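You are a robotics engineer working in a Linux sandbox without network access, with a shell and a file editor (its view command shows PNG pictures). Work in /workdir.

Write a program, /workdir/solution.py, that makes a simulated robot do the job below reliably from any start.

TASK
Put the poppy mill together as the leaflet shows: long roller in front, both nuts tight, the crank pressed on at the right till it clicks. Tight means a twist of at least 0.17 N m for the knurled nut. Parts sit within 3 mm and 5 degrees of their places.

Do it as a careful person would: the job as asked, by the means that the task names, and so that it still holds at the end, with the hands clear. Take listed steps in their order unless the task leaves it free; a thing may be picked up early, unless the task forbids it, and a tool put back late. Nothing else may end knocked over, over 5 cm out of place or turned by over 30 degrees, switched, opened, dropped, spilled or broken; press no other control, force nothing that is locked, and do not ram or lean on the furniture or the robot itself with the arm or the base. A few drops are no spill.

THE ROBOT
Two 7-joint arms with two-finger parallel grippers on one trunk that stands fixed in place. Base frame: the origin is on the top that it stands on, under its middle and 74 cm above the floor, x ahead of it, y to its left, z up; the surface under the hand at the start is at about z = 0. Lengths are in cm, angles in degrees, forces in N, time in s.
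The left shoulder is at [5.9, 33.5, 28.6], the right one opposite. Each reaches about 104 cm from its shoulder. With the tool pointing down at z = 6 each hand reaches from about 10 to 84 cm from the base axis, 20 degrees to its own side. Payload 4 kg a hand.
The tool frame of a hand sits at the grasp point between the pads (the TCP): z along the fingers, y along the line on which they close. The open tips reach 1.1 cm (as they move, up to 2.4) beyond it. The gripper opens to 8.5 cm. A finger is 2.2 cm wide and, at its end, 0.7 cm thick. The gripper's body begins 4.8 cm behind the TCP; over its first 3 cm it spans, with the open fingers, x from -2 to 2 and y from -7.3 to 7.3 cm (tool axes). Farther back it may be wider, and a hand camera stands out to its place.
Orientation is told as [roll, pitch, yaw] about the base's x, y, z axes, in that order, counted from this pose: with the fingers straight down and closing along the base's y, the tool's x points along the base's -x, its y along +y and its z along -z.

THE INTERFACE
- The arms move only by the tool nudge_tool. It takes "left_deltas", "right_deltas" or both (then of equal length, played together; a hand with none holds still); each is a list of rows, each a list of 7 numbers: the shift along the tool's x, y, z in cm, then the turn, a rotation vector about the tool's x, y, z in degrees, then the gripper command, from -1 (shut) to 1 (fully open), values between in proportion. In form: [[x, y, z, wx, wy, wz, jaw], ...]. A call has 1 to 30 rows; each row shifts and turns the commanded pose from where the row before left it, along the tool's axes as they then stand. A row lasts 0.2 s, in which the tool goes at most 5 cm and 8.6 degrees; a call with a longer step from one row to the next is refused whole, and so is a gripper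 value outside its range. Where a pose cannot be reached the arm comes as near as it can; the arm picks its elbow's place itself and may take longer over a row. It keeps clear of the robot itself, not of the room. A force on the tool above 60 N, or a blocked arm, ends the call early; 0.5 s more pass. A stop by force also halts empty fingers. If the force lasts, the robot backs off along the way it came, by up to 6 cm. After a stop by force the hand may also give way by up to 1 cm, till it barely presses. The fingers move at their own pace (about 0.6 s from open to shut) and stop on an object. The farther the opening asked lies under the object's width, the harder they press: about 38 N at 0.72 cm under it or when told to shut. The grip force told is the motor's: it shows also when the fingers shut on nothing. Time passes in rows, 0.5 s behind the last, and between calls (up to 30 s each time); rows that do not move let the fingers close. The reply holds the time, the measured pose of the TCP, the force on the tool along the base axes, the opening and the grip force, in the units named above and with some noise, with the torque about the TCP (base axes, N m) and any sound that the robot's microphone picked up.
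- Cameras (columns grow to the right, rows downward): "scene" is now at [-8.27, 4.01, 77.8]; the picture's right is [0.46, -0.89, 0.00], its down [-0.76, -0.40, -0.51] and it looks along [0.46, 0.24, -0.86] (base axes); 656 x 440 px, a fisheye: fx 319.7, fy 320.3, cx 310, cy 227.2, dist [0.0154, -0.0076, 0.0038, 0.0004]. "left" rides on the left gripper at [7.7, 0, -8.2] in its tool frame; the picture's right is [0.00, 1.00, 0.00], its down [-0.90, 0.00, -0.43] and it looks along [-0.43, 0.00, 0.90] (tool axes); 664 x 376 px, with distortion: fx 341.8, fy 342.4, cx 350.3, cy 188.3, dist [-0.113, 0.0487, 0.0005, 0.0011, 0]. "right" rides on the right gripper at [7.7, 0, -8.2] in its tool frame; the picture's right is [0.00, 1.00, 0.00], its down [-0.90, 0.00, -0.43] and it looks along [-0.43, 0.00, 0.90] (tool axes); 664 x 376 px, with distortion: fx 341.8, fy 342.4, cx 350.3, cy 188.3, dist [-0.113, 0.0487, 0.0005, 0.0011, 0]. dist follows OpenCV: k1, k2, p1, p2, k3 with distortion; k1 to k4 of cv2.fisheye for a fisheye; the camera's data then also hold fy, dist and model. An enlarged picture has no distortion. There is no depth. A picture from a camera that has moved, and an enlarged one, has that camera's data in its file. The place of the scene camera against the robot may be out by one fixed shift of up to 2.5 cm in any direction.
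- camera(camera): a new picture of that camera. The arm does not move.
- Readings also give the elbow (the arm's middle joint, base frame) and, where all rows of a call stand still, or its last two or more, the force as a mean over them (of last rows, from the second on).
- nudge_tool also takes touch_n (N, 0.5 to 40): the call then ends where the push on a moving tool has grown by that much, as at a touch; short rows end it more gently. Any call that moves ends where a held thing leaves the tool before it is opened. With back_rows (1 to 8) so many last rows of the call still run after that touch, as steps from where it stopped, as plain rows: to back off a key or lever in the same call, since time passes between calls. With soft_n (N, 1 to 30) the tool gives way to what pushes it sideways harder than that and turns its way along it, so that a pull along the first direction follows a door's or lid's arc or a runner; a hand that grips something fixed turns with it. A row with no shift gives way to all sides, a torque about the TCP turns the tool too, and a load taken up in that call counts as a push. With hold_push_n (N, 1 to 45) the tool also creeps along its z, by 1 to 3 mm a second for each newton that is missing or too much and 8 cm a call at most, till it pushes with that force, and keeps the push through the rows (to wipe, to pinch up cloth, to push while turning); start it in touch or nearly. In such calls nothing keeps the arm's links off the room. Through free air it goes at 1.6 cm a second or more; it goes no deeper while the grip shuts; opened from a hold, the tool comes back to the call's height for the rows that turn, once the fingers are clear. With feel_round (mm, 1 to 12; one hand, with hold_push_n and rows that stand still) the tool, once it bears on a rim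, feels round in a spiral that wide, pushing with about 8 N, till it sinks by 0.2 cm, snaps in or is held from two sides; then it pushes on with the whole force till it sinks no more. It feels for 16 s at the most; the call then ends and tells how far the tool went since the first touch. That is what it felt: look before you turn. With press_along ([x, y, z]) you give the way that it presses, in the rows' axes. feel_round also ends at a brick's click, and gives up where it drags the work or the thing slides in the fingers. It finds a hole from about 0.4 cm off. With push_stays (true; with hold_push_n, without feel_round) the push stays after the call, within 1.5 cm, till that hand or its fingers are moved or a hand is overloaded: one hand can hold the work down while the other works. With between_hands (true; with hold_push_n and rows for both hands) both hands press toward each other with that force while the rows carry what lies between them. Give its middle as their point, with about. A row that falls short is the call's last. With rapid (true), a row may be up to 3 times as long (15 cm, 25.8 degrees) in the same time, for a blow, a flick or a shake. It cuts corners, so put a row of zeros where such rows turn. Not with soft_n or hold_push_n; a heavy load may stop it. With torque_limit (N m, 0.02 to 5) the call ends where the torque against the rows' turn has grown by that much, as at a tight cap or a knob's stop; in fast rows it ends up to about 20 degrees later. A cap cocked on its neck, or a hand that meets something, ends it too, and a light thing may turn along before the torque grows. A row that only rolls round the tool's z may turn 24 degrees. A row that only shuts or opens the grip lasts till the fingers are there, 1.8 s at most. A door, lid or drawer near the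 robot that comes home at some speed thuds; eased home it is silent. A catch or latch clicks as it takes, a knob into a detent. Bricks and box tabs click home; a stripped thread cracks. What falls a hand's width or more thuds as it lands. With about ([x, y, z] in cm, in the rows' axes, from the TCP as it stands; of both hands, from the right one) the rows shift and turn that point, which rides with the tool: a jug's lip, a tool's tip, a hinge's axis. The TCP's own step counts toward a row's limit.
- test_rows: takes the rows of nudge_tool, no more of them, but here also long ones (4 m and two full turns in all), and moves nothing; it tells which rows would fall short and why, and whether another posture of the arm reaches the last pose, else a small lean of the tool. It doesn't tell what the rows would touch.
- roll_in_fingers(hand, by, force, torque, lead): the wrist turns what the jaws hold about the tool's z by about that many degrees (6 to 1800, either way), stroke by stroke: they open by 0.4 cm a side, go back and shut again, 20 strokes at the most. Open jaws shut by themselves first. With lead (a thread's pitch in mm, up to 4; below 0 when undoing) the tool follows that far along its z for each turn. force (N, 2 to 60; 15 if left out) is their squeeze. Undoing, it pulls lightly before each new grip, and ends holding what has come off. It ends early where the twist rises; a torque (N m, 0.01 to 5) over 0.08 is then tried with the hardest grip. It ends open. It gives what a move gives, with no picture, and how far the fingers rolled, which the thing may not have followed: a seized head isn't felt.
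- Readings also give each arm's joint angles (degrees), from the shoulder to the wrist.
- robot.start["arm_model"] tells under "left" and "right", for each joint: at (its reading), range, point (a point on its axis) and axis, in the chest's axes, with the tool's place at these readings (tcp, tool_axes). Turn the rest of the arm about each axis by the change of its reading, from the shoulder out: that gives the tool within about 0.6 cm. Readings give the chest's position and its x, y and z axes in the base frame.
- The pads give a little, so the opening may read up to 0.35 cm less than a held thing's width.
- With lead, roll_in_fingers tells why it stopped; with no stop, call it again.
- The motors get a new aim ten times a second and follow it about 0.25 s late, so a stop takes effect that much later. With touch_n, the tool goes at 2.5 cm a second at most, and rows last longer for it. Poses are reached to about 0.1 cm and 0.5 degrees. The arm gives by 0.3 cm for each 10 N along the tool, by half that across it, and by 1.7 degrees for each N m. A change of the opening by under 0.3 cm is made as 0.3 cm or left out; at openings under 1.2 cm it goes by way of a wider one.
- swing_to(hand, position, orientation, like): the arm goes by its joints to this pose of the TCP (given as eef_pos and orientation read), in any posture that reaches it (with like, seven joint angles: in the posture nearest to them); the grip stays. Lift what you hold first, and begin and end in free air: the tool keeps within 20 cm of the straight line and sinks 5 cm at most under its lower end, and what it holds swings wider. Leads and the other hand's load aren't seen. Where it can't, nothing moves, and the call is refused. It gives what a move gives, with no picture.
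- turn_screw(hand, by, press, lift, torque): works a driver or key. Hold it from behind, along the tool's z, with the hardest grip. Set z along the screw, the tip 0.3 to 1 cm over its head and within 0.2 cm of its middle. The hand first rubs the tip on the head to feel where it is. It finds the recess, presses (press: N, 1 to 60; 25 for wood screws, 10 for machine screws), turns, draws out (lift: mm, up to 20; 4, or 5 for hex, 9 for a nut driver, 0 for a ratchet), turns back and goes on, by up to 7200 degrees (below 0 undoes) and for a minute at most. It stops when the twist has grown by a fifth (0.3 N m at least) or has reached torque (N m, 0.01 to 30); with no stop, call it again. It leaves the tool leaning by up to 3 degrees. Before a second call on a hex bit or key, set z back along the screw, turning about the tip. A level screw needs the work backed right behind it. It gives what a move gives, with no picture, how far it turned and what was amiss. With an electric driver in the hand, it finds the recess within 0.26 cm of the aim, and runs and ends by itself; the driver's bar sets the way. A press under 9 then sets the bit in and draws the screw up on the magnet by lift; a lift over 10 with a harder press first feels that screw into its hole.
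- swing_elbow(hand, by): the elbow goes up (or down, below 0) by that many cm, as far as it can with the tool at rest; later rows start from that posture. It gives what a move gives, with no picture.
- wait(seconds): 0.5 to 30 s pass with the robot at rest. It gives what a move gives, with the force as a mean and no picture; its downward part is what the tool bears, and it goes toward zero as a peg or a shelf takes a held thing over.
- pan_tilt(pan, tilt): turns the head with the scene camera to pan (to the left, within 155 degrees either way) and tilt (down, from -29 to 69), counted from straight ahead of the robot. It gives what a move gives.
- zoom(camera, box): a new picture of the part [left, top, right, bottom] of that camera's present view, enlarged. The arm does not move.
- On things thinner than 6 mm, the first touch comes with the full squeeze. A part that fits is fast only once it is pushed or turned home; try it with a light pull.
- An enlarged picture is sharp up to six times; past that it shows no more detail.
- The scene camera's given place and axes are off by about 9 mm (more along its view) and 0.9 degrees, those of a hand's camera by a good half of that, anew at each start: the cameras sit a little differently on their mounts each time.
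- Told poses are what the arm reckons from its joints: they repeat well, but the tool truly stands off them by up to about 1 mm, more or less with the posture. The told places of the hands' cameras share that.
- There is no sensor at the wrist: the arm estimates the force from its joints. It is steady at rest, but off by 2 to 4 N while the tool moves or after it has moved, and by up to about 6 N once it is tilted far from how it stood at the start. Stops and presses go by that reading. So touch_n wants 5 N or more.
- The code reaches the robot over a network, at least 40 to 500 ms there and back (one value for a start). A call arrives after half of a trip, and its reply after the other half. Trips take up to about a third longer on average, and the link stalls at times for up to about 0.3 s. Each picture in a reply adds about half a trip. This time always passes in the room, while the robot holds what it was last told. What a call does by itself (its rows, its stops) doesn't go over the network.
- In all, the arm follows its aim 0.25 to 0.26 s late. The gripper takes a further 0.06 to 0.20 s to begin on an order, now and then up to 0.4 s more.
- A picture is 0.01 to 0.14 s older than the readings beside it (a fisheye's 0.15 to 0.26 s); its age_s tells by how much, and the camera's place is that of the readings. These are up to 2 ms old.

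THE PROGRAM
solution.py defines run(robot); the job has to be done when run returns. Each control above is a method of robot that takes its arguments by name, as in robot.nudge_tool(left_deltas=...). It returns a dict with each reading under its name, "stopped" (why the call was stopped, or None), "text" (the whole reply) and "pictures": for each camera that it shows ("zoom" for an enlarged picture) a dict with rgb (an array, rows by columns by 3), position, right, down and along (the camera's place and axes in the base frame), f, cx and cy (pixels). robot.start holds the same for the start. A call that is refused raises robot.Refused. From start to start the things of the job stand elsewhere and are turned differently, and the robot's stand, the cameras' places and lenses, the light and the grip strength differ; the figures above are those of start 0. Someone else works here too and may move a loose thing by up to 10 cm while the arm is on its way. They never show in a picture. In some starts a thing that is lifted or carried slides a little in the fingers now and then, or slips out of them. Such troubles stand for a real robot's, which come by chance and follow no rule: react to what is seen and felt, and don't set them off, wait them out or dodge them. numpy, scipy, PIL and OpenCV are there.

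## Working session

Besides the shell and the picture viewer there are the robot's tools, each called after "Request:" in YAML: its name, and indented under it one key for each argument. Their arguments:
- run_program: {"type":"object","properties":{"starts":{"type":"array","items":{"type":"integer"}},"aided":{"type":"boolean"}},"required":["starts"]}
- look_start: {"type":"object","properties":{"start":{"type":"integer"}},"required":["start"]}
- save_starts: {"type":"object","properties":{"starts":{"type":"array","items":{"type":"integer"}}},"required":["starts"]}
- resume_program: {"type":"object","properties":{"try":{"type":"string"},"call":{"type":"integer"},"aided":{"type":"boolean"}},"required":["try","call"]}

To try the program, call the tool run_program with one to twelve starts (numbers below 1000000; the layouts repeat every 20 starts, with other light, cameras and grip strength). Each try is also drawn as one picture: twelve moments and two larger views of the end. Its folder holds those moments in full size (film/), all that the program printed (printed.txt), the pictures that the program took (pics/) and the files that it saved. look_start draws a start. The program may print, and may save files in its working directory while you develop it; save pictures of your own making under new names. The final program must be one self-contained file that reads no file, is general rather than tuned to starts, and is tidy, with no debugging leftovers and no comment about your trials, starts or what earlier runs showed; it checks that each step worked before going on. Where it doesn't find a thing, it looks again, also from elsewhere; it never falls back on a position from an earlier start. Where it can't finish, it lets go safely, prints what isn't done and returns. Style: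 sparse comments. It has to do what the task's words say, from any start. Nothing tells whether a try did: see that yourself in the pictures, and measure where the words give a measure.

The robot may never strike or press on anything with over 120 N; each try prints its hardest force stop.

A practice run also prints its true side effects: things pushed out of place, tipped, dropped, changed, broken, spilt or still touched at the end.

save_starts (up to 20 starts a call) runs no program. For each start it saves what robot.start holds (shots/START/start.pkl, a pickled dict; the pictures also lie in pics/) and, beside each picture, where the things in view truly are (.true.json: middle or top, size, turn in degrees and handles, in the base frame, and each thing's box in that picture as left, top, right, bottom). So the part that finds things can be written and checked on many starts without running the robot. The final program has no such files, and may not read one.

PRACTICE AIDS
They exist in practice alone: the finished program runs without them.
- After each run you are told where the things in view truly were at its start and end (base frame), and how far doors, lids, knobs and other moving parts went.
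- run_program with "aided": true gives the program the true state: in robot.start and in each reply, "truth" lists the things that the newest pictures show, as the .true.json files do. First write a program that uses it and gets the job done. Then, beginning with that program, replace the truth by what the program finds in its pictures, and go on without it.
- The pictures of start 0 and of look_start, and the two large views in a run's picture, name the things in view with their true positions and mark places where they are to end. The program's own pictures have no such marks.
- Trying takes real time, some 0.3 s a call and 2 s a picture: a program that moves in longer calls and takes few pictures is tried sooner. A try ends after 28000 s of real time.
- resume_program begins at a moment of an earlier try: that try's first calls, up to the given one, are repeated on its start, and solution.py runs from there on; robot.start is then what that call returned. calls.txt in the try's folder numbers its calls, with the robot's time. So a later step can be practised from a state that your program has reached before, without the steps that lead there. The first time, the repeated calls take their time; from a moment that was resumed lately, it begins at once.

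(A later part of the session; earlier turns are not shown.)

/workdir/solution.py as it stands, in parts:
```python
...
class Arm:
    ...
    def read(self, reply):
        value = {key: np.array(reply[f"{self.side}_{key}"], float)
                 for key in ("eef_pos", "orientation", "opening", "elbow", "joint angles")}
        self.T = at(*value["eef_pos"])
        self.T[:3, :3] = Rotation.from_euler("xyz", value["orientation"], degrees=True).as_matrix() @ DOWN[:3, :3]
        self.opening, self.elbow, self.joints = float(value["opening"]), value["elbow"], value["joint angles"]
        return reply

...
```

```bash
cd /workdir; sed -n 900,1440p /tmp/clean.py
```

```text
        self.T = told_pose(shot) @ inv(self.mount)
        return View(shot, self.camera, self.T)


# ---------------------------------------------------------------- keeping clear

FAR = 3.0


def box_gap(points, boxes):
    q = np.c_[points[:, 0], np.abs(points[:, 1]), points[:, 2]]
    low, high = boxes[:, ::2], boxes[:, 1::2]
    q = q[np.all((q > low.min(0) - FAR) & (q < high.max(0) + FAR), axis=1)][:, None].astype(np.float32)
    if not len(q):
        return FAR
    out = np.maximum(np.maximum(low.astype(np.float32) - q, q - high.astype(np.float32)), 0)
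    return min(FAR, float(np.sqrt(np.min(np.einsum("ijk,ijk->ij", out, out)))))


class Room:
    """Things, and planes such as the table and the wall, that an arm has to keep clear of."""

    def __init__(self, things, planes):
        self.points = np.vstack([apply(T, shape.cloud) for shape, T in things] + [[0, 0, -99]])
        self.tree, self.planes = cKDTree(self.points), np.array(planes, float).reshape(-1, 4)

    def plane_gap(self, points):
        return np.min(points @ self.planes[:, :3].T + self.planes[:, 3], initial=99)

    def gap(self, points, radius=0.0):
        points = np.reshape(points, (-1, 3))
        near = self.tree.query(points, distance_upper_bound=FAR + radius)[0].min()
        return min(FAR, near - radius, self.plane_gap(points) - radius)

    def hand_gap(self, T, opening):
        corners = apply(T, hand_shape(round(opening, 1)).corners)
        return min(self.plane_gap(corners), box_gap(apply(inv(T), self.points), hand_boxes(opening)))

    def arm_gap(self, arm, T):
        elbow, wrist, _, _ = arm.posture(T)
        joints = np.vstack([np.linspace(elbow, wrist, 7), wrist + 6 * T[:3, 2]])
        return self.gap(joints, 6.0)

    def whole_gap(self, arm, T):
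        gaps = [self.hand_gap(T, max(arm.opening, arm.asked)), self.arm_gap(arm, T)]
        if arm.held:
            gaps.append(self.gap(apply(T @ arm.hold, PARTS[arm.held].shape.cloud[::3])))
        return min(gaps)


def detours(arm, A, B):
    """Ways from A to B as lists of legs, the plain ones first."""
    yield [arm.sweep(A, B)]
    ends = []
    for back, height in itertools.product((0, 8), range(12, 50, 6)):
        a, b = (shifted(T, Z * max(0, height - T[2, 3])) for T in (A @ at(z=-back), B @ at(z=-back)))
        ends.append((a, b))
        yield [line(A, a, 3), arm.sweep(a, b), line(b, B, 3)]
    random = np.random.default_rng(1)
    for _ in range(300):
        a, b = (ends[random.integers(len(ends))][k] if random.random() < 0.7 else T for k, T in enumerate((A, B)))
        mean = (arm.settings(a) + arm.settings(b)) / 2
        via = arm.pose_for([mean[0] + random.normal(0, 0.4), random.uniform(32, 58), random.uniform(42, 72),
                            *random.normal(-Z, 0.2), np.clip(mean[6] + random.normal(0, 40), 40, 320)])
        yield [line(A, a, 3), arm.sweep(a, via), arm.sweep(via, b), line(b, B, 3)]


def routes(arm, goal, room):
    ends = [(T, 0.6 * room.whole_gap(arm, T) - 0.05, min(0, arm.posture(T)[3] - 1)) for T in (arm.T, goal)]
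    for legs in detours(arm, arm.T, goal):
        legs = [leg for leg, A in zip(legs, [arm.T] + [leg[-1] for leg in legs]) if max(apart(A, leg[-1])) > 0.01]
        path = sum(legs, [])
        if path and arm.posture(np.array(path))[3].min() < min(play for _, _, play in ends):
            continue
        needs = [min([2.2] + [gap + 0.15 * np.linalg.norm(T[:2, 3] - E[:2, 3]) + 0.02 * abs(T[2, 3] - E[2, 3])
                              for E, gap, _ in ends]) for T in path]
        order = sorted(range(len(path)), key=lambda k: k * 0.618 % 1)
        if all(room.whole_gap(arm, path[k]) >= needs[k] for k in order):
            yield legs


def route(arm, goal, room):
    options = itertools.islice(routes(arm, goal, room), 8)
    return next((legs for legs in options if not legs or arm.can_follow(sum(legs, []))), None)


# ---------------------------------------------------------------- knowing where things are

GRID = np.stack(np.meshgrid(np.arange(-10, 100, 2.0), np.arange(-74, 75, 2.0), [0.0]), -1).reshape(-1, 3)
TABLE = (0, 0, 1, 0)
FIXTURES = ["body", "leaflet", "rest"]
PLAIN, SURE, HINT = 0.64, 0.48, 0.2
FINE = (0.3, 0.15, 0.07, 0.04)
ROUGHLY, TUMBLED = (1, 1, 1, 0.01, 0.01, 8), (1.5, 1.5, 1.5, 15, 15, 15)


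def around(name, T, margin):
    shape = PARTS[name].shape
    return (apply(T, shape.verts)[:, None] + margin * np.r_[np.eye(3), -np.eye(3)]).reshape(-1, 3)


def middle_of(name, T):
    return apply(T, PARTS[name].shape.middle)


def stub_score(looks, T, rollers):
    """How well the views show the long end of an axle on a roller with this pose."""
    barrels = [(PARTS["short roller"].shape, P) for P in rollers]
    return sum(match(view, AXLE_STUB, T, hiders + barrels).score for view, hiders in looks)


class Bench:
    """upset: parts that may lie in any way. trusted: parts whose place was seen from close by."""

    def __init__(self, robot):
        self.robot = robot
        self.arms = [Arm(robot, side) for side in ("left", "right")]
        self.head = Camera("scene", [1.5] * 3 + [0.7] * 3)
        self.trunk = Shape(POST + [solid for arm in self.arms for solid in column(*arm.shoulder[:2])])
        self.places, self.hints, self.leads, self.fitted, self.walls = {}, {}, {}, [], []
        self.upset, self.trusted, self.lain = set(), set(), collections.defaultdict(list)
        self.random = np.random.default_rng(0)
        self.outline, self.bare, self.seen = np.array([[1, 0, -100.0]]), np.zeros(len(GRID), bool), np.zeros(len(GRID), bool)

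    def things(self, *skip):
        return [(PARTS[n].shape, T) for n, T in self.places.items() if n not in skip] + [(self.trunk, np.eye(4))]

    def room(self, arm, *skip):
        others = [solid for other in self.arms if arm and other is not arm for solid in other.solids()]
        return Room(self.things(*skip) + others, [TABLE] + self.walls)

    def hiders(self, arm, *skip):
        held = [(PARTS[arm.held].shape, arm.T @ arm.hold)] if arm.held and arm.held not in skip else []
        between_pads = max(arm.opening - 0.25, 0) if arm.held else arm.opening
        return self.things(*skip) + held + [(hand_shape(round(between_pads, 1), 6), arm.T)]

    def inside(self, points):
        """How far the points lie inside the table's edge."""
        return -np.max(points[:, :2] @ self.outline[:, :2].T + self.outline[:, 2], axis=1)

    def on_table(self, points):
        x, y, _ = np.abs(apply(inv(self.places.get("leaflet", at(-99))), points)).T
        return (self.inside(points) > 0.5) & ((x > 10) | (y > 21))

    # moving about

    def travel(self, arm, goal):
        legs = route(arm, goal, self.room(arm))
        if legs is None and arm.raise_elbow():
            legs = route(arm, goal, self.room(arm))
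        if legs is None:
            arm.failed.append(goal)
            return False
        for leg in legs:
            self.mind_wall(arm, leg)
        return True

    def mind_wall(self, arm, path):
        """Follows a path; near the wall in short stretches, as the elbow may stray and have to be swung back."""
        wall, start = Room([], self.walls), 0
        near = [k + 1 for k, T in enumerate(path[:-1]) if wall.plane_gap(arm.posture(T)[0]) < 16]
        for end in near[::3] + [len(path)]:
            arm.follow(path[start:end])
            start = end
            if wall.plane_gap(arm.elbow) < 6.5:
                arm.raise_elbow()

    def park(self, arm):
        """Takes a hand high up and outward, but not past the table's ends."""
        roll, body = np.clip(arm.posture(arm.T)[2], 70, 290), self.places.get("body", np.eye(4))
        for bearing in (45, 32, 20, 5, -10, -25):
            T = arm.pose_for([np.radians(arm.outward * bearing), 38, 72, *-Z, roll])
            abreast = apply(body, apply(inv(body), T[None, :3, 3]) * [0, 1, 0])
            if not arm.parked and (bearing < 0 or self.inside(abreast)[0] > 8) and self.travel(arm, T):
                arm.straighten()
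                arm.parked = True

    def reach(self, arm, goal):
        for other in self.arms:
            if other is not arm:
                self.park(other)
        return self.travel(arm, goal)

    def move(self, arm, goal):
        if not self.reach(arm, goal):
            raise Trouble(f"the {arm.side} arm finds no clear way")

    def rise(self, arm):
        """Lifts a hand out of the head's sight and rolls it away from its stop."""
        tool = arm.T[:3, 2]
        roll = angle_about(tool, np.cross(arm.T[:3, 3] - WRIST * tool - arm.elbow, tool), arm.T[:3, 1])
        path = line(arm.T, arm.pose_for([arm.settings(arm.T)[0], 39, 78, *-Z, 70 if roll > 0 else 290]), 4)
        arm.asked = 8.5
        if arm.can_follow(path):
            arm.follow(path)
            arm.straighten()

    def look_at(self, point, distance, arms, roll=None, unlike=()):
        """Brings a hand's camera to where it sees the point; tells which arm, if any."""
        options, room = [], self.room(None)
        for arm, lean, yaw in itertools.product(arms, (0, 20, -20, 40, -40), range(0, 360, 15)):
            lens = rot_z(yaw) @ rot_y(lean) @ DOWN @ arm.mount
            lens[:3, 3] = point - distance * lens[:3, 2]
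            T = lens @ inv(arm.mount)
            _, _, its_roll, play = arm.posture(T)
            turn = abs(its_roll - roll) / 30 if roll else abs(its_roll - arm.posture(arm.T)[2]) / 150 + self.random.random()
            if play > 5 and all(lens[:3, 2] @ view.T[:3, 2] < 0.8 for view in unlike):
                options.append((abs(lean) / 20 + turn + 10 / play + apart(arm.T, T)[0] / 50, arm, T, lens[:3, 3]))
        tried = 0
        for _, arm, T, eye in sorted(options, key=lambda option: option[0]):
            near = point + 3 * unit(eye - point)
            blocked = any(shape.hides(apply(inv(P), eye), apply(inv(P), [near]))[0]
                          for shape, P in self.things() if np.linalg.norm(apply(P, shape.middle) - point) > 2)
            if not blocked and room.whole_gap(arm, T) > 2.5:
                if self.reach(arm, T):
                    return arm
                tried += 1
                if tried == 4:
                    break
        return None

    def look_round(self, point, times, *skip):
        looks = []
        for _ in range(times):
            arm = self.look_at(point, 28, self.arms, unlike=[view for view, _ in looks])
            if arm:
                looks.append((arm.picture(), self.hiders(arm, *skip)))
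        return looks

    # finding things

    def head_view(self):
        raw = self.robot.camera(camera="scene")["pictures"]["scene"]
        height, width = raw["rgb"].shape[:2]
        zooms = []
        for down, right in itertools.product((-0.3, 0.13), (-0.5, 0.5, 0)):
            middle = np.array([raw["cx"], raw["cy"]]) + raw["f"] * np.array([right * (0.83 + 0.4 * down), down])
            half = raw["f"] * (0.31 + 0.15 * down)
            corners = np.clip([*(middle - half), *(middle + half)], 0, [width, height] * 2)
            zooms.append(self.robot.zoom(camera="scene", box=[int(v) for v in corners])["pictures"]["zoom"])
        return View(mosaic(raw, zooms), self.head)

    def note_table(self, view, others):
        uv = view.project(GRID)
        green = lookup(cv2.erode(view.chance("table"), np.ones((7, 7))), uv[None])[0] > 150
        visible = view.sees(GRID + 0.5 * Z, others)
        self.bare[visible] = green[visible]
        self.seen |= visible
        if view.camera is self.head and (green & visible).sum() > 50:
            self.outline = ConvexHull(GRID[green & visible, :2]).equations

    def note_wall(self):
        """The wall stands at the table's edge behind the mill."""
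        corners = cv2.boxPoints(cv2.minAreaRect(GRID[self.inside(GRID) > -0.1, :2].astype(np.float32)))
        middles = (corners + np.roll(corners, 1, axis=0)) / 2
        normals = unit(middles - corners.mean(0))
        k = np.argmax(normals @ self.places["body"][:2, 0])
        self.walls = [(*-normals[k], 0, normals[k] @ middles[k])]

    def spot(self, view, name, others, spread=ON_TABLE):
        """Looks all over the head's picture for a thing that lies as it usually does."""
        kind = PARTS[name]
        score, T = find(view, kind, kind.lies[:kind.usual], self.on_table, others, spread)
        if score > (HINT if name == "leaflet" else SURE if name in FIXTURES or "roller" in name else PLAIN):
            self.places[name] = T
        elif score > HINT:
            self.hints[name] = middle_of(name, T)
        return name in self.places

    def survey(self):
        self.places = {}
        for camera in [self.head] + [arm.camera for arm in self.arms]:
            camera.fix.T = np.eye(4)
        for arm in self.arms:
            self.rise(arm)
        for pan, tilt in ((0, 62), (35, 55), (-35, 55), (0, 45)):
            self.robot.pan_tilt(pan=pan, tilt=tilt)
            view, arms = self.head_view(), [solid for arm in self.arms for solid in arm.solids()]
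            self.note_table(view, arms)
            if self.spot(view, "body", self.things() + arms, ROUGHLY):
                break
        else:
            raise Trouble("the mill's body is nowhere to be seen")
        self.spot(view, "leaflet", self.things() + arms, ROUGHLY)
        self.note_wall()
        self.align_head(view, arms, self.calibrate_hands())
        self.hunt()
        if "long roller" in self.places and "short roller" in self.places:
            self.tell_rollers_apart()
        return True

    def calibrate_hands(self):
        """Finds the hands' cameras on their mounts from the body and the pads; tells where the body truly is."""
        shape, body = PARTS["body"].shape, None
        for arm in self.arms:
            terms, pad_terms = [], []
            rolls = (60, 120, 200, 280) if arm.posture(arm.T)[2] < 180 else (300, 240, 160, 80)
            for roll in rolls:
                known = self.places["body"] if body is None else body.T
                if not self.look_at(apply(known, (0, 0, 9)), 27, [arm], roll):
                    continue
                view, hiders = arm.picture(), self.hiders(arm, *self.places)
                if not terms:
                    score, T = find(view, PARTS["body"], [np.eye(4)], lambda p: np.linalg.norm(p - known[:3, 3], axis=1) < 8,
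                                    hiders, (1, 1, 1, 1, 1, 8))
                    if score < 0.4:
                        continue
                    guess = Guess(at(*T[:2, 3]) @ rot_z(turn_of(T)[2]), (1, 1, 0.05, 0.01, 0.01, 8))
                    guess.T = T
                pads, sleeves = pad_shapes(arm.opening)
                terms.append((view, shape, guess, False, hiders))
                pad_terms.append((view, pads, Guess(np.eye(4), np.ones(6)), True, [(sleeves, view.tool)]))
                adjust(terms, [guess, arm.camera.fix], (0.5, 0.25, 0.12))
            if len(terms) < 3:
                raise Trouble(f"the {arm.side} hand's camera doesn't get to see the mill")
            adjust(terms + pad_terms, [guess, arm.camera.fix], (0.1, 0.06, 0.04))
            if min(match(view, shape, guess.T, hiders).score for view, _, _, _, hiders in terms) < 0.45:
                raise Trouble(f"the {arm.side} hand's views of the mill don't agree")
            body = guess
        return at(*body.T[:2, 3]) @ rot_z(turn_of(body.T)[2])

    def align_head(self, view, arms, body):
        """Corrects the head's camera by the body's true place, finds the parts, and corrects it further by them."""
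        change = body @ inv(self.places["body"])
        self.head.fix.T = inv(view.told) @ change @ view.T
        self.places = {name: change @ T for name, T in self.places.items()}
        self.note_table(view, arms)
        for name in list(PARTS)[2:]:
            self.spot(view, name, self.things() + arms, ROUGHLY)
        guesses = {name: Guess(T, ON_TABLE) for name, T in self.places.items()}
        for name, guess in guesses.items():
            guess.prior[2, 3] -= min((guess.T[2, 3] - lie[2, 3] for lie in PARTS[name].lies[:PARTS[name].usual]
                                      if np.allclose(lie[2, :3], guess.T[2, :3], atol=0.1)), key=abs)
        terms = [(view, PARTS[n].shape, guess, False, self.things(n) + arms) for n, guess in guesses.items()]
        adjust(terms, [term[2] for term in terms[1:]] + [self.head.fix], (0.5, 0.3, 0.2, 0.12))
        self.places = {name: guess.T for name, guess in guesses.items()}
        self.seen[:], self.bare[:] = False, False
        self.note_table(view, self.things() + arms)
        self.note_wall()

    def tell_rollers_apart(self):
        """Finds which of the rollers' four ends has the long axle."""
        names = ["long roller", "short roller"]
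        poses = [self.places[name] for name in names]
        looks = self.look_round((poses[0] + poses[1])[:3, 3] / 2, 2, *names)
        poses = [settle(looks, PARTS["short roller"].shape, T, ON_TABLE)[3] for T in poses]
        ends = [(k, T @ flip) for k, T in enumerate(poses) for flip in PARTS["short roller"].alike[:2]]
        k, T = max(ends, key=lambda end: stub_score(looks, end[1], poses))
        self.places.update({"long roller": T, "short roller": poses[1 - k]})

    def unseen_views(self):
        """Takes the hands' cameras to where the head's can't see, the likeliest places first."""
        open_to_view = (~self.seen | ~self.bare) & (self.inside(GRID) > 2) & (GRID[:, 0] > 4)
        for shape, T in self.things():
            open_to_view &= cKDTree(apply(T, shape.cloud[shape.cloud[:, 2] < 27])[:, :2]).query(GRID[:, :2])[0] > 1.5
        worth = open_to_view * np.exp(-np.linalg.norm(GRID - self.places["body"][:3, 3], axis=1) / 25)
        groups = cKDTree(GRID).query_ball_point(GRID, 7)
        for _ in range(16):
            if not worth.any():
                return
            best = np.argmax([worth[group].sum() * (worth[k] > 0) for k, group in enumerate(groups)])
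            worth[np.linalg.norm(GRID - GRID[best], axis=1) < 3] = 0
            arm = self.look_at(GRID[best] + Z, 30, self.arms)
            if not arm:
                worth[groups[best]] *= 0.2
                continue
            view = arm.picture()
            worth[view.sees(GRID + Z, self.hiders(arm))] *= 0.05
            self.note_table(view, self.hiders(arm))
            yield arm, view

    def missing(self):
        return [name for name in PARTS if name not in self.places and name not in FIXTURES]

    def lose(self, name, *poses):
        """Forgets a part's place, and keeps the poses near which it may be."""
        known = [self.places.pop(name)] if name in self.places else []
        self.leads[name] = [*poses, *known]

    def miss(self, arm, name, why):
        """Gives up a grasp. If the part's place was known from close by, the next one had better come from elsewhere."""
        if name in self.trusted:
            arm.failed.append(arm.T)
        self.lose(name)
        raise Trouble(why)

    def lies_of(self, name):
        kind = PARTS[name]
        return kind.lies if name in self.upset or "roller" in name else kind.lies[:kind.usual]

    def is_known(self, name, T):
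        """Whether a like part is known to be in this very place."""
        return any(min(apart(T, P)[0], np.linalg.norm(middle_of(name, T) - middle_of(other, P))) < 1.5
                   for other, P in self.places.items() if PARTS[other].colour == PARTS[name].colour)

    def candidates(self, looks, name, point):
        """Poses that a part near the point may have, fitted to all the views; if upset, also askew or on things."""
        def reach(p):
            return (np.linalg.norm(p[:, :2] - point[:2], axis=1) < 18) & self.on_table(p)

        def fitted(poses, *leeway):
            fits = sorted((settle(looks, kind.shape, T, *leeway) for T in poses), key=lambda fit: -fit[0])
            return [fit for fit in fits if self.on_table(middle_of(name, fit[3])[None])[0] and not self.is_known(name, fit[3])]

        kind, leads = PARTS[name], self.leads.get(name, [])
        lying = fitted([T for (view, hiders), lie in itertools.product(looks, self.lies_of(name))
                        for T in search(view, kind, [lie], reach, hiders, 3)] + leads, ON_TABLE)
        if name not in self.upset or any(score > PLAIN and share > 0.5 for _, score, share, _ in lying):
            return lying
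        things, starts = Room(self.things(), []).tree, leads + [fit[3] for fit in lying[:6]]
        for (view, hiders), height in itertools.product(looks, (0.5 * kind.shape.radius, 5, 9.5, 14, 21)):
            def area(p):
                return reach(p) & (things.query(p + height * Z)[0] < kind.shape.radius + 2)

            found = search(view, kind, [shifted(T, height * Z) for T in kind.slants], area, hiders[-1:], 6, 20)
            starts += [settle([(view, hiders[-1:])], kind.shape, T, TUMBLED, 1.5)[3] for T in found]
        askew = fitted(starts, TUMBLED, 2.5)
        return lying + askew + fitted([fit[3] @ S for fit in askew[:4] for S in (np.eye(4), rot_z(180))], TUMBLED)

    def seek(self, name, point):
        """Looks at a place from several sides for a part, and again if it turns up at the pictures' edge."""
        for _ in range(2):
            looks = self.look_round(point, 3 if name in self.upset else 2)
            fits = self.candidates(looks, name, point) if looks else []
            _, score, share, T = max(fits, key=lambda fit: fit[0], default=(0, 0, 0, None))
            if score < 0.4:
                return False
            before, point = point, middle_of(name, T)
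            if np.linalg.norm(point - before) < 4 or share > 0.8 and score > 0.62:
                break
        if score > SURE and share > 0.25:
            if name == "long roller":
                T = max((T, T @ rot_z(180)), key=lambda P: stub_score(looks, P, [P]))
            self.places[name] = T
            self.trusted.add(name)
        return name in self.places

    def hunt(self):
        """Follows up the hints for the parts that have no place, then searches what is hidden from the head."""
        for name in self.missing():
            if name in self.hints:
                self.seek(name, self.hints.pop(name))
            if name not in self.places and self.leads.get(name):
                point = middle_of(name, self.leads[name][0])
                below = Room(self.things(), []).points
                below = below[(np.linalg.norm(below[:, :2] - point[:2], axis=1) < 2) & (below[:, 2] < point[2]), 2]
                self.seek(name, np.r_[point[:2], np.max(below, initial=0) + 1])
        views = self.unseen_views()
        while self.missing() and (look := next(views, None)):
            hiders = self.hiders(look[0])
            for name in self.missing():
                score, T = find(look[1], PARTS[name], self.lies_of(name), self.on_table, hiders)
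                if score > 0.35:
                    self.seek(name, middle_of(name, T))
        self.upset.update(self.missing())

    def find_again(self):
        for arm in self.arms:
            self.park(arm)
        view, arms = self.head_view(), [solid for arm in self.arms for solid in arm.solids()]
        for name, T in list(self.places.items()):
            score, share, _ = match(view, PARTS[name].shape, T, self.things(name) + arms)
            if name not in self.fitted + ["body", "leaflet"] and share > 0.6 and score < 0.3:
                self.lose(name)
        if "rest" not in self.places and not self.spot(view, "rest", self.things() + arms) and "rest" in self.leads:
            self.places["rest"] = self.leads["rest"][0]
        for name in self.missing():
            score, T = find(view, PARTS[name], self.lies_of(name), self.on_table, self.things() + arms)
            if score > 0.35:
                self.hints[name] = middle_of(name, T)
        self.seen[:] = False
        self.note_table(view, self.things() + arms)
        self.hunt()

    def inspect(self, arm, name):
        """Makes sure of a part's place from close by."""
        T, shape, hiders = self.places[name], PARTS[name].shape, self.hiders(arm, name)
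        view = arm.picture(around(name, T, 1.5))
        guess = Guess(T, (1, 1, 0.05, 0.3, 0.3, 8))
        adjust([(view, shape, guess, False, hiders)], [guess], (0.5,) + FINE)
        score, share, _ = match(view, shape, guess.T, hiders)
        as_known = name in self.trusted and apart(T, guess.T)[0] < 0.4
        if score < (0.36 if as_known else 0.52) or share < 0.2:
            self.miss(arm, name, f"the {name} isn't seen where it was")
        self.places[name] = guess.T


# ---------------------------------------------------------------- taking and placing

BACK = 8.0
HELD, HELD_SQUARELY = (0.3, 0.06, 0.3, 1, 5, 1), (0.3, 0.003, 0.3, 0.03, 5, 0.03)
PUT, PUT_LEVEL = (0.3, 0.3, 0.3, 3, 3, 3), (0.3, 0.3, 0.01, 0.05, 0.05, 3)
ANCHORS = {"body": (0.07, 0.07, 0.04, 0.05, 0.05, 0.15), "hopper": (0.15, 0.15, 0.03, 0.05, 0.05, 1)}
ON_RIM = {"cover": (7.55, 8.1)}  # the openings with one finger, or both, on the rim instead of the lip
Way = collections.namedtuple("Way", "cost poses")
Plan = collections.namedtuple("Plan", "name cost arm grip width opening poses way")


def strain(arm, T):
    """How awkward tool poses are, and the hand's roll in them. Poses like those that failed count as more so."""
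    _, wrist, roll, play = arm.posture(T)
    cost = tilt_of(T) / 20 + 8 / np.maximum(play, 1) + np.linalg.norm(wrist - arm.shoulder, axis=-1) / 60
    cost += np.maximum(-arm.posture(at(z=10) @ T)[3], 0) / 10
    doubt = sum(np.exp(-np.sum((T - F) ** 2 * [1.4, 1.4, 1.4, 0.01], (-2, -1))) for F in arm.failed)
    return np.where((play > 1) & (tilt_of(T) < 92) & (doubt < 2.5), cost + 2 * doubt, np.inf), roll


def clears_table(tools, widths):
    clear = np.zeros(tools.shape[:-2], bool)
    for width in set(widths):
        rows = tools[..., widths == width, 2, :]
        clear[..., widths == width] = np.min(rows[..., :3] @ hand_shape(round(width, 1)).corners.T, -1) + rows[..., 3] > 0.1
    return clear


def grasp_strain(arm, T, grips):
    """How awkward each grip is on a part with this pose, and the hand's roll in it."""
    tools, (cost, roll) = T @ grips.poses, np.full((2, len(grips.poses)), np.inf)
    k = (tilt_of(tools) < 70) & clears_table(tools, grips.widths)
    cost[k], roll[k] = strain(arm, tools[k])
    cost[k] = np.maximum(cost[k], strain(arm, tools[k] @ at(z=-BACK))[0]) + grips.costs[k]
    return cost, roll


def squeeze_cost(gap):
    return np.inf if gap < 0.1 else 4 * max(0, 0.7 - gap)


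def through(poses):
    return poses[:1] + [T for A, B in zip(poses, poses[1:]) for T in line(A, B)]


def measure(view, shape, T, held, hiders, at_first, spread):
    """Fits a shape closely, with one leeway at first and then another; tells the score and the pose."""
    guess = Guess(T, at_first)
    adjust([(view, shape, guess, held, hiders)], [guess], FINE[:2])
    guess.spread = np.array(spread)
    adjust([(view, shape, guess, held, hiders)], [guess], FINE[2:])
    return match(view, shape, view.tool @ guess.T if held else guess.T, hiders).score, guess.T
```

```bash
cd /workdir; sed -n 1440,1990p /tmp/clean.py
```

```text
def lowered(place, height, short_by=(0,)):
    return [Way(2.5 * gap, [shifted(place, height * Z), shifted(place, gap * Z)]) for gap in short_by]


class Planner(Bench):
    def pick_cost(self, arm, T, width, room, own):
        """What it costs to close in on a grip, and how wide to open for it."""
        lifted = shifted(T, 3 * Z)
        if min(room.arm_gap(arm, T), room.arm_gap(arm, T @ at(z=-BACK))) < 1 or room.hand_gap(lifted, width) < 0.1:
            return np.inf, 0
        best = (np.inf, 0)
        for extra in (2.2, 1.5, 0.9):
            opening = min(width + extra, 8.5)
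            cost = (2.2 - extra) / 2
            for back in (0, 1.5, 3, 5, BACK):
                if cost < best[0]:
                    P = T @ at(z=-back)
                    near = 2 * box_gap(apply(inv(P), own), hand_boxes(opening))
                    cost = max(cost, squeeze_cost(min(room.hand_gap(P, opening), near + 0.05)))
            best = min(best, (cost, opening))
        return best

    def place_cost(self, arm, tools, width, room):
        if min(room.arm_gap(arm, T) for T in tools) < 1 or arm.posture(at(z=10) @ tools[0])[3] < -10:
            return np.inf
        leaving = [(tools[-1] @ at(z=-back), min(width + 0.6, 8.5)) for back in (0, 1.5, 3, 5)]
        gap = FAR
        for T, opening in leaving + [(T, width) for T in through(tools)]:
            if gap >= 0.1:
                gap = min(gap, room.hand_gap(T, opening))
        return squeeze_cost(gap) / 2

    def choose(self, name, ways, upright=False, ignore=(), here=None):
        """The best arm, grip and way for a part. A way is a list of the part's poses that ends at its place."""
        kind, room = PARTS[name], self.room(None, name, *ignore)
        clutter = Room(self.things(name, "body", *self.fitted, *ignore), self.walls)
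        ways = [way for way in ways if min(clutter.gap(apply(T, kind.shape.cloud[::2])) for T in through(way.poses)) > 0.4]
        if not ways:
            return None
        holder = next((arm for arm in self.arms if arm.held == name), None)
        grips, widths = (inv(holder.hold)[None], np.array([holder.opening])) if holder else kind.grips[:2]
        here = holder.T @ holder.hold if holder else self.places[name] if here is None else here
        options = []
        for arm in [holder] if holder else self.arms:
            start, roll = (np.zeros(1), arm.posture(arm.T[None])[2]) if holder else grasp_strain(arm, here, kind.grips)
            usable = np.flatnonzero(np.isfinite(start))
            for w, way in enumerate(ways):
                first, last = ((way.poses[k] @ kind.alike)[:, None] @ grips[usable] for k in (0, -1))
                s, u = np.nonzero((tilt_of(last) < (4 if upright else 92)) & clears_table(last, widths[usable]))
                (finish, end_roll), g = strain(arm, last[s, u]), usable[u]
                total = np.maximum(finish, strain(arm, first[s, u])[0]) + np.abs(end_roll - roll[g]) / 200 + start[g] + way.cost
                options += [(total[k], self.arms.index(arm), w, s[k], g[k]) for k in np.argsort(total)[:1000] if total[k] < np.inf]
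        own, picks, puts, best, least = apply(here, kind.shape.cloud), {}, {}, None, np.inf
        for cost, a, w, s, g in sorted(options):
            if cost >= least - 0.2 or len(puts) > 1500:
                break
            arm, grip, width = self.arms[a], grips[g], widths[g]
            if (a, g) not in picks:
                picks[a, g] = (0, width) if holder else self.pick_cost(arm, here @ grip, width, room, own)
            if cost + picks[a, g][0] >= least:
                continue
            poses = [T @ kind.alike[s] for T in ways[w].poses]
            key = (a, w, (np.round(poses[-1] @ grip, 2) + 0.0).tobytes())
            if key not in puts:
                puts[key] = self.place_cost(arm, [T @ grip for T in poses], width, room)
            if cost + picks[a, g][0] + puts[key] < least:
                least = cost + picks[a, g][0] + puts[key]
                best = Plan(name, least, arm, grip, width, picks[a, g][1], poses, ways[w])
        return best

    def free_spots(self, name, near, shun):
        """Bare places on the table, within easy reach and away from the work and from all that is tall."""
        points = np.vstack([apply(T, shape.cloud) for shape, T in self.things(name)])
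        low, tall = points[points[:, 2] < 27], points[points[:, 2] > 9]
        taken = np.vstack([low, apply(self.places["body"], [(-15, 0, 0), (-20, 0, 0), (-7, -13, 0), (4, -13, 0)]), *shun])
        clear = np.minimum(cKDTree(taken[:, :2]).query(GRID[:, :2])[0], self.inside(GRID) - 2) - PARTS[name].shape.radius
        reach = np.min([np.abs(np.linalg.norm(GRID[:, :2] - arm.shoulder[:2], axis=1) - 43) for arm in self.arms], axis=0)
        cost = np.maximum(8 - clear, 0) + np.maximum(22 - cKDTree(tall[:, :2]).query(GRID[:, :2])[0], 0) / 3 + reach / 3
        cost += (np.linalg.norm(GRID - near, axis=1) + np.linalg.norm(GRID - self.places["body"][:3, 3], axis=1)) / 20
        cost += np.where(clear > 2, 3 * ~self.seen, np.inf)
        spots = []
        while len(spots) < 4 and np.isfinite(cost.min()):
            spots.append(GRID[np.argmin(cost)])
            cost[np.linalg.norm(GRID - spots[-1], axis=1) < 12] = np.inf
        return spots

    def resting_ways(self, name, near, shun=()):
        """Ways to lay a part on the free spots, other than it has lain before: a list for each lie."""
        spots, groups = self.free_spots(name, near, shun), []
        for lie in PARTS[name].on_table:
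            yaws = range(0, 360 // PARTS[name].turns, 30) if abs(lie[2, 2]) > 0.99 else range(0, 360, 30)
            rests = [(rank, at(*spot) @ rot_z(yaw) @ lie) for rank, spot in enumerate(spots) for yaw in yaws]
            groups.append([Way(0.4 * rank, [shifted(T, 3 * Z), T]) for rank, T in rests
                           if all(max(apart(T, P)) > 5 for P in self.lain[name])])
        return groups

    def plan_aside(self, name, near, shun=()):
        return next(filter(None, (self.choose(name, ways) for ways in self.resting_ways(name, near, shun))), None)

    def effort_left(self, name, groups, ways, upright):
        """For each way of laying a part down, what it then takes to bring it home, counting further changes of grip."""
        kind, rests, left = PARTS[name], sum(groups, []), []
        for k, group in enumerate(groups):
            for way in group:
                onward = k < kind.usual and self.choose(name, ways, upright, here=way.poses[-1])
                left.append(onward.cost if onward else 6 if kind.is_tipped(way.poses[-1]) else np.inf)
        holds = np.full((len(rests), 2, kind.grips.family.max() + 1), np.inf)
        for (k, way), (a, arm) in itertools.product(enumerate(rests), enumerate(self.arms)):
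            np.minimum.at(holds[k, a], kind.grips.family, grasp_strain(arm, way.poses[-1], kind.grips)[0] + way.cost)
        for _ in range(3):
            left = np.minimum(left, 4 + np.min(holds + np.min(holds.T + left, axis=2).T, axis=(1, 2)))
        return [Way(way.cost + 2.5 * effort, way.poses) for way, effort in zip(rests, left) if effort < np.inf]

    def plan_regrasp(self, name, ways, upright):
        """A plan that lays a part down where it can be taken in a better way."""
        groups = self.resting_ways(name, middle_of(name, self.places[name]))
        if not any(self.choose(name, group) for group in groups):
            return None
        rests = self.effort_left(name, groups, ways, upright)
        while plan := self.choose(name, rests):
            there, better = plan.way.poses[-1], [way for way in rests if way.cost < plan.way.cost - 9]
            if PARTS[name].is_tipped(there) or self.choose(name, ways, upright, here=there) or self.choose(name, better, here=there):
                return plan
            rests = [way for way in rests if way is not plan.way]
        return None

    def plan_clearing(self, name, ways, upright):
        """A plan that puts aside the loose part that keeps this one from being taken or placed, if any does."""
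        loose = [n for n in self.places if n not in FIXTURES + self.fitted + [name]]
        plan = self.choose(name, ways, upright, loose) if loose else None
        if plan is None:
            return None
        poses = through(plan.poses)
        tools = [T @ plan.grip for T in poses + [self.places[name]]]

        def gap(other):
            room = Room([(PARTS[other].shape, self.places[other])], [])
            return min([room.hand_gap(T, plan.opening) for T in tools] + [room.arm_gap(plan.arm, T) for T in tools]
                       + [room.gap(apply(T, PARTS[name].shape.cloud[::2])) for T in poses])

        shun = [apply(T, [(0, y, -z) for y in (-5, 5) for z in (0, 8, 16)]) for T in tools]
        blockers = [other for other in sorted(loose, key=gap) if gap(other) < 1]
        return next(filter(None, (self.plan_aside(n, middle_of(n, self.places[n]), shun) for n in blockers)), None)


class Handler(Planner):
    def lifts(self, name):
        """The shifts that bring a part clear of where it lies."""
        body = self.places["body"]
        x, y, z = apply(inv(body), self.places[name][:3, 3])
        if name == "scuttle" and -14 < x < 1 and abs(y) < 2 and z < FLOOR + 1:
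            return [0.6 * Z, 0.6 * Z - (x + 15) * body[:3, 0]]
        if name == "crank" and np.hypot(x + SLOT_X, z - AXLE_Z) < 1 and -AXLE_END < y < 0:
            return [-3 * body[:3, 1]]
        cloud, room = apply(self.places[name], PARTS[name].shape.cloud), self.room(None, name)
        roof = cKDTree(self.trunk.cloud[self.trunk.cloud[:, 2] < 12, :2])
        if roof.query(cloud[:, :2])[0].min() < 0.6:
            for length, turn in itertools.product(range(2, 12, 2), range(0, 360, 30)):
                aside = apply(rot_z(turn), (length, 0, 0))
                if roof.query((cloud + aside)[:, :2])[0].min() > 1.5 and room.gap(cloud + aside + 1.5 * Z) > 1:
                    return [0.5 * Z, 0.5 * Z + aside, 3 * Z + aside]
        return [3 * Z]

    def take(self, plan, lift=True):
        """Picks a part up; tells whether it lay as the plan had it."""
        name, arm, expected = plan.name, plan.arm, self.places[plan.name]
        arm.asked = plan.opening
        if not self.reach(arm, expected @ plan.grip @ at(z=-BACK)):
            return False
        self.inspect(arm, name)
        distance, angle = apart(expected, self.places[name])
        if distance > 0.6 or angle > 8:
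            return False
        T = self.places[name] @ plan.grip
        lifted = [shifted(T, by) for by in self.lifts(name) if lift]
        if not arm.can_follow(through([arm.T, T] + lifted)):
            arm.failed.append(T)
            return False
        arm.way_out = [T @ at(z=-BACK)]
        arm.go(T @ at(z=-4.5))
        if arm.feel(T, 10) > 0.25:
            self.miss(arm, name, f"the fingers met something on their way to the {name}")
        arm.set_jaws(SHUT)
        if not any(max(0.05, width - 0.45) < arm.opening < width + 0.35 for width in (plan.width, *ON_RIM.get(name, ()))):
            arm.set_jaws(plan.opening)
            self.miss(arm, name, f"the fingers didn't close on the {name}")
        arm.held, arm.hold, arm.way_out = name, inv(plan.grip), lifted[::-1]
        self.lose(name)
        self.upset.add(name)
        self.back_out(arm)
        return True

    def sight(self, arm, also=()):
        """Measures how the part sits in the hand, in a picture that takes in some other points too."""
        name, shape = arm.held, PARTS[arm.held].shape
        view = arm.picture(np.vstack([around(name, arm.T @ arm.hold, 1), *also]))
        hiders, best, pads = self.hiders(arm, name), (0.0, None), at(z=tip_reach(arm.opening) - 0.5)
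        for slide, swing, at_first in itertools.product((0, 0.6), (0, 12, -12, 25, -25), (HELD, HELD_SQUARELY)):
            start = pads @ pose((0, 0, slide), (0, swing, 0)) @ inv(pads) @ arm.hold
            score, hold = measure(view, shape, start, True, hiders, at_first, HELD)
            if score > best[0] + 0.03:
                best = (score, hold)
            if best[0] > 0.75:
                break
        if best[0] < 0.35:
            raise Trouble(f"the {name} doesn't sit in the fingers as it was taken")
        arm.hold = best[1]
        return view

    def locate(self, arm, view, anchor):
        """Where this hand's camera sees a thing whose place is already known well."""
        guess = Guess(self.places[anchor], ANCHORS[anchor])
        adjust([(view, PARTS[anchor].shape, guess, False, self.hiders(arm, anchor))], [guess], FINE[1:])
        return guess.T

    def let_go(self, arm):
        room, width = self.room(arm), arm.opening
        roomy = (extra for extra in (2, 1.2)
                 if min(room.hand_gap(arm.T @ at(z=-back), min(width + extra, 8.5)) for back in (0, 2, 4)) > 0.25)
        self.places[arm.held], arm.held = arm.T @ arm.hold, None
        arm.set_jaws(min(width + next(roomy, 0.7), 8.5))
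        self.withdraw(arm)

    def withdraw(self, arm):
        room, T, arm.way_out = self.room(arm), arm.T, []
        for back in np.arange(1, 17):
            further = arm.T @ at(z=-back)
            if arm.posture(further)[3] < 0 or back > 3 and room.whole_gap(arm, further) < 0.1:
                break
            T = further
            if back >= 6 and room.whole_gap(arm, T) > 2.3:
                break
        arm.go(T, 1.2)

    def back_out(self, arm):
        while arm.way_out:
            arm.go(arm.way_out.pop(), 0.8)

    def check(self, arm, name, anchor, poses):
        """Measures a part that should have one of these poses; tells its pose against the anchor."""
        shape, hiders = PARTS[name].shape, self.hiders(arm, name)
        view = arm.picture(np.vstack([around(name, T, 3) for T in poses]))
        fits = (measure(view, shape, T, False, hiders, at_first, PUT) for T in poses for at_first in (PUT, PUT_LEVEL))
        score, T = max(fits, key=lambda fit: fit[0])
        if score < 0.35:
            self.lose(name, poses[len(poses) // 2])
            raise Trouble(f"the {name} isn't to be seen where it was put")
        found = inv(self.locate(arm, view, anchor)) @ T
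        self.places[name] = self.places[anchor] @ found
        return found

    def lay_down(self, plan):
        name, arm = plan.name, plan.arm
        self.move(arm, plan.poses[0] @ inv(arm.hold))
        with contextlib.suppress(Trouble):
            self.sight(arm)
        above, down = (T @ inv(arm.hold) for T in plan.poses)
        arm.go(above)
        arm.way_out = [above]
        arm.feel(shifted(down, -0.2 * Z), 6)
        self.let_go(arm)
        self.places[name] = plan.poses[-1]
        self.trusted.add(name)
        self.lain[name].append(plan.way.poses[-1])
        if PARTS[name].is_tipped(plan.way.poses[-1]):
            self.lose(name)
        else:
            self.inspect(arm, name)

    def make_way(self, name, ways, upright):
        """Moves what keeps a part from going its way, or lays the part itself down anew."""
        plan = (self.plan_clearing(name, ways, upright) or self.plan_regrasp(name, ways, upright)
                or self.plan_clearing(name, sum(self.resting_ways(name, middle_of(name, self.places[name])), []), False))
        if plan is None:
            for arm in self.arms:
                arm.failed.clear()
            self.lose(name)
            raise Trouble(f"neither hand can get hold of the {name}")
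        if self.take(plan):
            self.lay_down(plan)

    def put_away(self, arm):
        """Lays what a hand holds on a free spot, or else sets it down right where it is."""
        name = arm.held
        for _ in range(4):
            plan = self.plan_aside(name, arm.T[:3, 3] * [1, 1, 0])
            if plan and self.reach(arm, plan.poses[0] @ inv(arm.hold)):
                return self.lay_down(plan)
        arm.feel(shifted(arm.T, -arm.T[2, 3] * Z), 6)
        arm.failed.append(arm.T)
        self.let_go(arm)
        self.lose(name)

    def free_hands(self):
        """Backs both hands out and puts down what they hold."""
        for arm in self.arms:
            if arm.slipped:
                self.lose(arm.held, arm.T @ arm.hold, *self.leads[arm.held])
                arm.held, arm.slipped = None, False
                arm.set_jaws(SHUT)
                self.withdraw(arm)
            self.back_out(arm)
            if arm.held:
                self.put_away(arm)


# ---------------------------------------------------------------- the leaflet's steps

def scuttle_ways():
    return [Way(lift / 8 + (15 - start) / 2, [at(x, 0, FLOOR + z) for x, z in (
        (-start, lift), (-2, lift), (-2, 0.25), (SCUTTLE_X, 0.25), (SCUTTLE_X, 0))])
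        for lift in (0.8, 2.2, 3.7) for start in (15, 13.5)]


def crank_pose(swing, y=CRANK_SEAT):
    return at(-SLOT_X, -y, AXLE_Z) @ rot_y(90 + swing) @ rot_x(90)


def crank_ways():
    return [Way(abs(swing) / 60, [crank_pose(swing, AXLE_END + 1.2), crank_pose(swing)]) for swing in range(-90, 91, 15)]


def lowering(title, names, place, height, short_by=(0,), anchor="body"):
    return Step(title, names, anchor, place, lowered(place, height, short_by))


Step = collections.namedtuple("Step", "title names anchor place ways")
SIDES = (("left", STUD_Y), ("right", -STUD_Y))
ASIDES = ((0, 0), (0, 0), (0, 0.11), (0, -0.11), (0.11, 0), (-0.11, 0), (0.06, 0.22), (-0.06, -0.22))
STEPS = [
    Step("scuttle", ["scuttle"], "body", at(SCUTTLE_X, 0, FLOOR), scuttle_ways()),
    lowering("long roller", ["long roller"], at(-SLOT_X, 0, AXLE_Z), 5.2),
    lowering("short roller", ["short roller"], at(SLOT_X, 0, AXLE_Z), 5.2, (0, 0.3, 0.6, 1, 1.5, 2, 2.6)),
    *[lowering(f"{side} keeper", ["keeper 1", "keeper 2"], at(0, y, KEEPER_Z), 6.5) for side, y in SIDES],
    *[Step(f"{side} nut", ["nut 1", "nut 2"], "body", at(0, y, NUT_Z), lowered(at(0, y, STUD_TOP - 0.1), 1.2))
      for side, y in SIDES],
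    Step("crank", ["crank"], "body", crank_pose(0), crank_ways()),
    lowering("hopper", ["hopper"], at(z=LEDGE_Z), 4.5),
    lowering("cover", ["cover"], at(z=HOPPER_TOP - COVER_LIP), 4, anchor="hopper"),
]


def misplacement(name, T, place):
    """By how many cm and degrees a part is off its place; a round one may have any turn about its axis."""
    off = inv(place) @ T
    if "roller" in name or "nut" in name or name == "crank":
        k = 1 if "roller" in name else 2
        along = abs(off[k, k]) if name == "short roller" else off[k, k]
        return np.linalg.norm(off[:3, 3]), np.degrees(np.arccos(np.clip(along, -1, 1)))
    return np.linalg.norm(off[:3, 3]), min(apart(S, off)[1] for S in PARTS[name].alike)


def in_place(name, T, place):
    distance, angle = misplacement(name, T, place)
    return distance < 0.27 and angle < 4.5


class Job(Handler):
    clicked = False

    def persist(self, title, action, tries):
        """Tries an action, each time with the hands free, till it tells that it has worked."""
        for _ in range(tries):
            try:
                self.free_hands()
                if action():
                    return
            except (Trouble, self.robot.Refused) as trouble:
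                print(f"{title}: {trouble}")
        raise Trouble(f"no success with the {title}")

    def fit(self, step):
        self.persist(step.title, lambda: self.attempt(step), 20)

    def stand_clear(self):
        for arm in self.arms:
            self.park(arm)
        return True

    def finish(self):
        """Leaves the hands empty and clear of the work."""
        with contextlib.suppress(Trouble):
            self.persist("last moves", self.stand_clear, 6)

    def attempt(self, step):
        """Fits a part, or else does what has to come first; tells whether it is in place."""
        if self.missing():
            self.find_again()
        anchor = self.places[step.anchor]
        names = sorted((name for name in step.names if name in self.places and name not in self.fitted),
                       key=lambda name: apart(self.places[name], anchor @ step.place)[0])
        if not names:
            raise Trouble("the part is nowhere to be seen")
        name, found = names[0], inv(anchor) @ self.places[names[0]]
        distance, angle = misplacement(name, found, step.place)
        if "nut" in name and distance < 0.9 and angle < 6:
            plan = self.choose(name, lowered(self.places[name], 0), True)
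            if plan is None or not self.take(plan, lift=False):
                return False
            found = self.tighten(plan.arm, name, step.place)
        elif not in_place(name, found, step.place) or name == "crank" and not self.clicked:
            ways, upright = [Way(way.cost, [anchor @ T for T in way.poses]) for way in step.ways], "nut" in name
            plan = next(filter(None, (self.choose(name, ways, upright) for name in names)), None)
            if plan is None:
                self.make_way(name, ways, upright)
                return False
            if not self.take(plan):
                return False
            name = plan.name
            found = self.put_in(step, name, plan.arm, [inv(anchor) @ T for T in plan.poses])
        if not in_place(name, found, step.place) and (arm := self.look_at(middle_of(name, self.places[name]), 27, self.arms)):
            found = self.check(arm, name, step.anchor, [self.places[name]])
        if not in_place(name, found, step.place):
            raise Trouble("the {} sits {:.1f} cm and {:.0f} degrees off its place".format(name, *misplacement(name, found, step.place)))
        if name == "crank" and not self.clicked:
            raise Trouble("the crank hasn't clicked")
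        self.fitted.append(name)
        return True

    def aim(self, step, arm, poses):
        """Brings the held part to the start of its way in; tells the tool's poses along that way."""
        anchor = self.places[step.anchor]
        self.move(arm, anchor @ poses[0] @ inv(arm.hold))
        view = self.sight(arm, [(anchor @ poses[1])[:3, 3] + 2.5 * np.r_[np.eye(3), -np.eye(3)]])
        seen, room = self.locate(arm, view, step.anchor), self.room(None)
        tools = [seen @ T @ inv(arm.hold) for T in poses]
        gap = min(room.hand_gap(anchor @ inv(seen) @ T, arm.opening) for T in through(tools))
        if gap < 0.02 or not arm.can_follow(through(tools)):
            arm.failed.append(tools[0])
            raise Trouble(f"the {arm.held} has slid in the fingers and has to be taken anew")
        arm.go(tools[0])
        return tools

    def put_in(self, step, name, arm, poses):
        """Takes the held part along its way in and lets go; tells where it then is against the anchor."""
        if name == "cover":
            # Its play and the hopper's would add up, so it is centred on the body once its lip is in.
            centre = (inv(self.places["hopper"]) @ self.places["body"] @ at(z=LEDGE_Z))[:3, 3] * [1, 1, 0]
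            poses = [poses[0], shifted(poses[-1], 0.2 * Z), shifted(poses[-1], centre)]
        insert = self.start_nut if "nut" in name else self.press_on if name == "crank" else self.slide_in
        for aside in ASIDES if insert == self.slide_in else [(0, 0)] * 3:
            tools = self.aim(step, arm, [at(*aside) @ T for T in poses])
            arm.way_out, self.leads[name] = tools[:1], [self.places[step.anchor] @ poses[-1]]
            if insert(arm, tools):
                break
            self.back_out(arm)
        else:
            arm.failed.append(tools[0])
            raise Trouble(f"the {name} doesn't go home")
        if "nut" in name:
            return self.tighten(arm, name, step.place)
        self.let_go(arm)
        if name == "crank":
            self.robot.wait(seconds=4)
            if not self.clicked:
                self.check_crank(arm)
                self.push_home(arm)
            return self.check_crank(arm)
        lands = shifted(poses[-1], Z * (step.place[2, 3] - poses[-1][2, 3]))
        return self.check(arm, name, step.anchor, [self.places[step.anchor] @ lands])

    def slide_in(self, arm, tools):
        for T in tools[1:-1]:
            if arm.feel(T, 12, 0.15) > 0.3:
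                return False
            arm.way_out.append(T)
        return arm.feel(shifted(tools[-1], -0.1 * Z), 12, 0.15) < 0.42

    def start_nut(self, arm, tools):
        """Sets the nut on the stud's end; tells whether it sits there squarely."""
        if np.linalg.norm(arm.hold[:2, 3]) > 0.4 or tilt_of(arm.hold) > 4.5:
            raise Trouble("the nut sits askew in the fingers")
        aimed, short = tools[-1] @ arm.hold, arm.feel(shifted(tools[-1], -0.6 * Z), 6, 0.1)
        for _ in range(2):
            if short > 0.7:
                arm.go(shifted(tools[-1], 0.6 * Z))
                short = arm.feel(shifted(tools[-1], -0.6 * Z), 6, 0.1)
        self.sight(arm)
        off, angle = misplacement("nut", arm.T @ arm.hold, shifted(aimed, (short - 0.6) * Z))
        return 0.3 < short < 0.9 and off < 0.17 and angle < 3

    def tighten(self, arm, name, place):
        """Runs the nut down, looking after every two turns how far it has come."""
        self.places[name], arm.held = arm.T @ arm.hold, None
        arm.way_out = [shifted(arm.T, 4 * Z)]
        arm.roll(240, TIGHT)
        torque, stops = TIGHT, 0
        for _ in range(9):
            found = self.check(arm, name, "body", [self.places[name]])
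            left = found[2, 3] - NUT_Z
            if stops == 2 or not in_place(name, shifted(found, -left * Z), place):
                break
            grasp = apply(self.places[name], (0, 0, 0.35 + tip_reach(2.45)))
            arm.go(at(*grasp) @ rot_z(turn_of(arm.T @ inv(DOWN))[2]) @ DOWN)
            if arm.roll(120 if stops else np.clip(360 * left / PITCH, 360, 720), torque):
                stops += 1
            elif left < 0.05:
                torque = max(0.2, torque - 0.03)
        self.withdraw(arm)
        if stops < 2:
            raise Trouble("the nut doesn't come tight")
        return found

    def press_on(self, arm, tools):
        way = unit(tools[-1][:3, 3] - tools[0][:3, 3])
        if arm.feel(shifted(tools[-1], 0.3 * way), 8, 0.1) > 1.1:
            return False
        # The grip bears a harder push across the fingers than along them.
        self.clicked = arm.press(way, (14, 19, 24) if way @ arm.T[:3, 2] > 0.6 else (14, 19, 24, 28, 32))
        arm.hold = inv(arm.T) @ tools[-1] @ arm.hold
        return True

    def check_crank(self, arm):
        outs = (0,) if self.clicked else (0.3, 0.8, 1.3)
        poses = [crank_pose(swing, CRANK_SEAT + out) for swing in range(-90, 91, 10) for out in outs]
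        return self.check(arm, "crank", "body", [self.places["body"] @ T for T in poses])

    def push_home(self, arm):
        """Pushes on the crank's hub with the shut fingers, unless it is wedged far out on the axle."""
        body, T = self.places["body"], arm.T.copy()
        way = body[:3, 1]
        x, _, z = way @ T[:3, :3]
        T[:3, 3] = apply(body @ crank_pose(0), (0, 0, 2.19)) - T[:3, :3] @ [1.1 * x, 0, tip_reach(SHUT) - 0.8 * (1 - z)]
        arm.set_jaws(SHUT)
        self.move(arm, shifted(T, -2.6 * way))
        arm.way_out = [arm.T]
        if 0.2 < arm.feel(shifted(T, 0.6 * way), 8, 0.1) < 1.25:
            self.clicked = arm.press(way, (20, 26, 32, 38, 44))
        self.back_out(arm)
        self.withdraw(arm)


def run(robot):
    job = Job(robot)
    try:
        job.persist("survey", job.survey, 3)
        for step in STEPS:
            job.fit(step)
    except Exception as error:
        print(f"Stopped: {error!r}")
    job.finish()
    left = [step.title for step in STEPS[len(job.fitted):]]
    print(f"Not fitted: {', '.join(left)}." if left else "The poppy mill is put together.")
```

```bash
cd /workdir; cat src/*.py > solution.py; cp solution.py dev/clean_057.py; rm -rf dev/src_bak_057; cp -r src dev/src_bak_057; python3 -c "import ast;ast.parse(open('solution.py').read())"; df -h /workdir | tail -1
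```

```text
/dev/vda        252G  7.5G   74G  10% /
```

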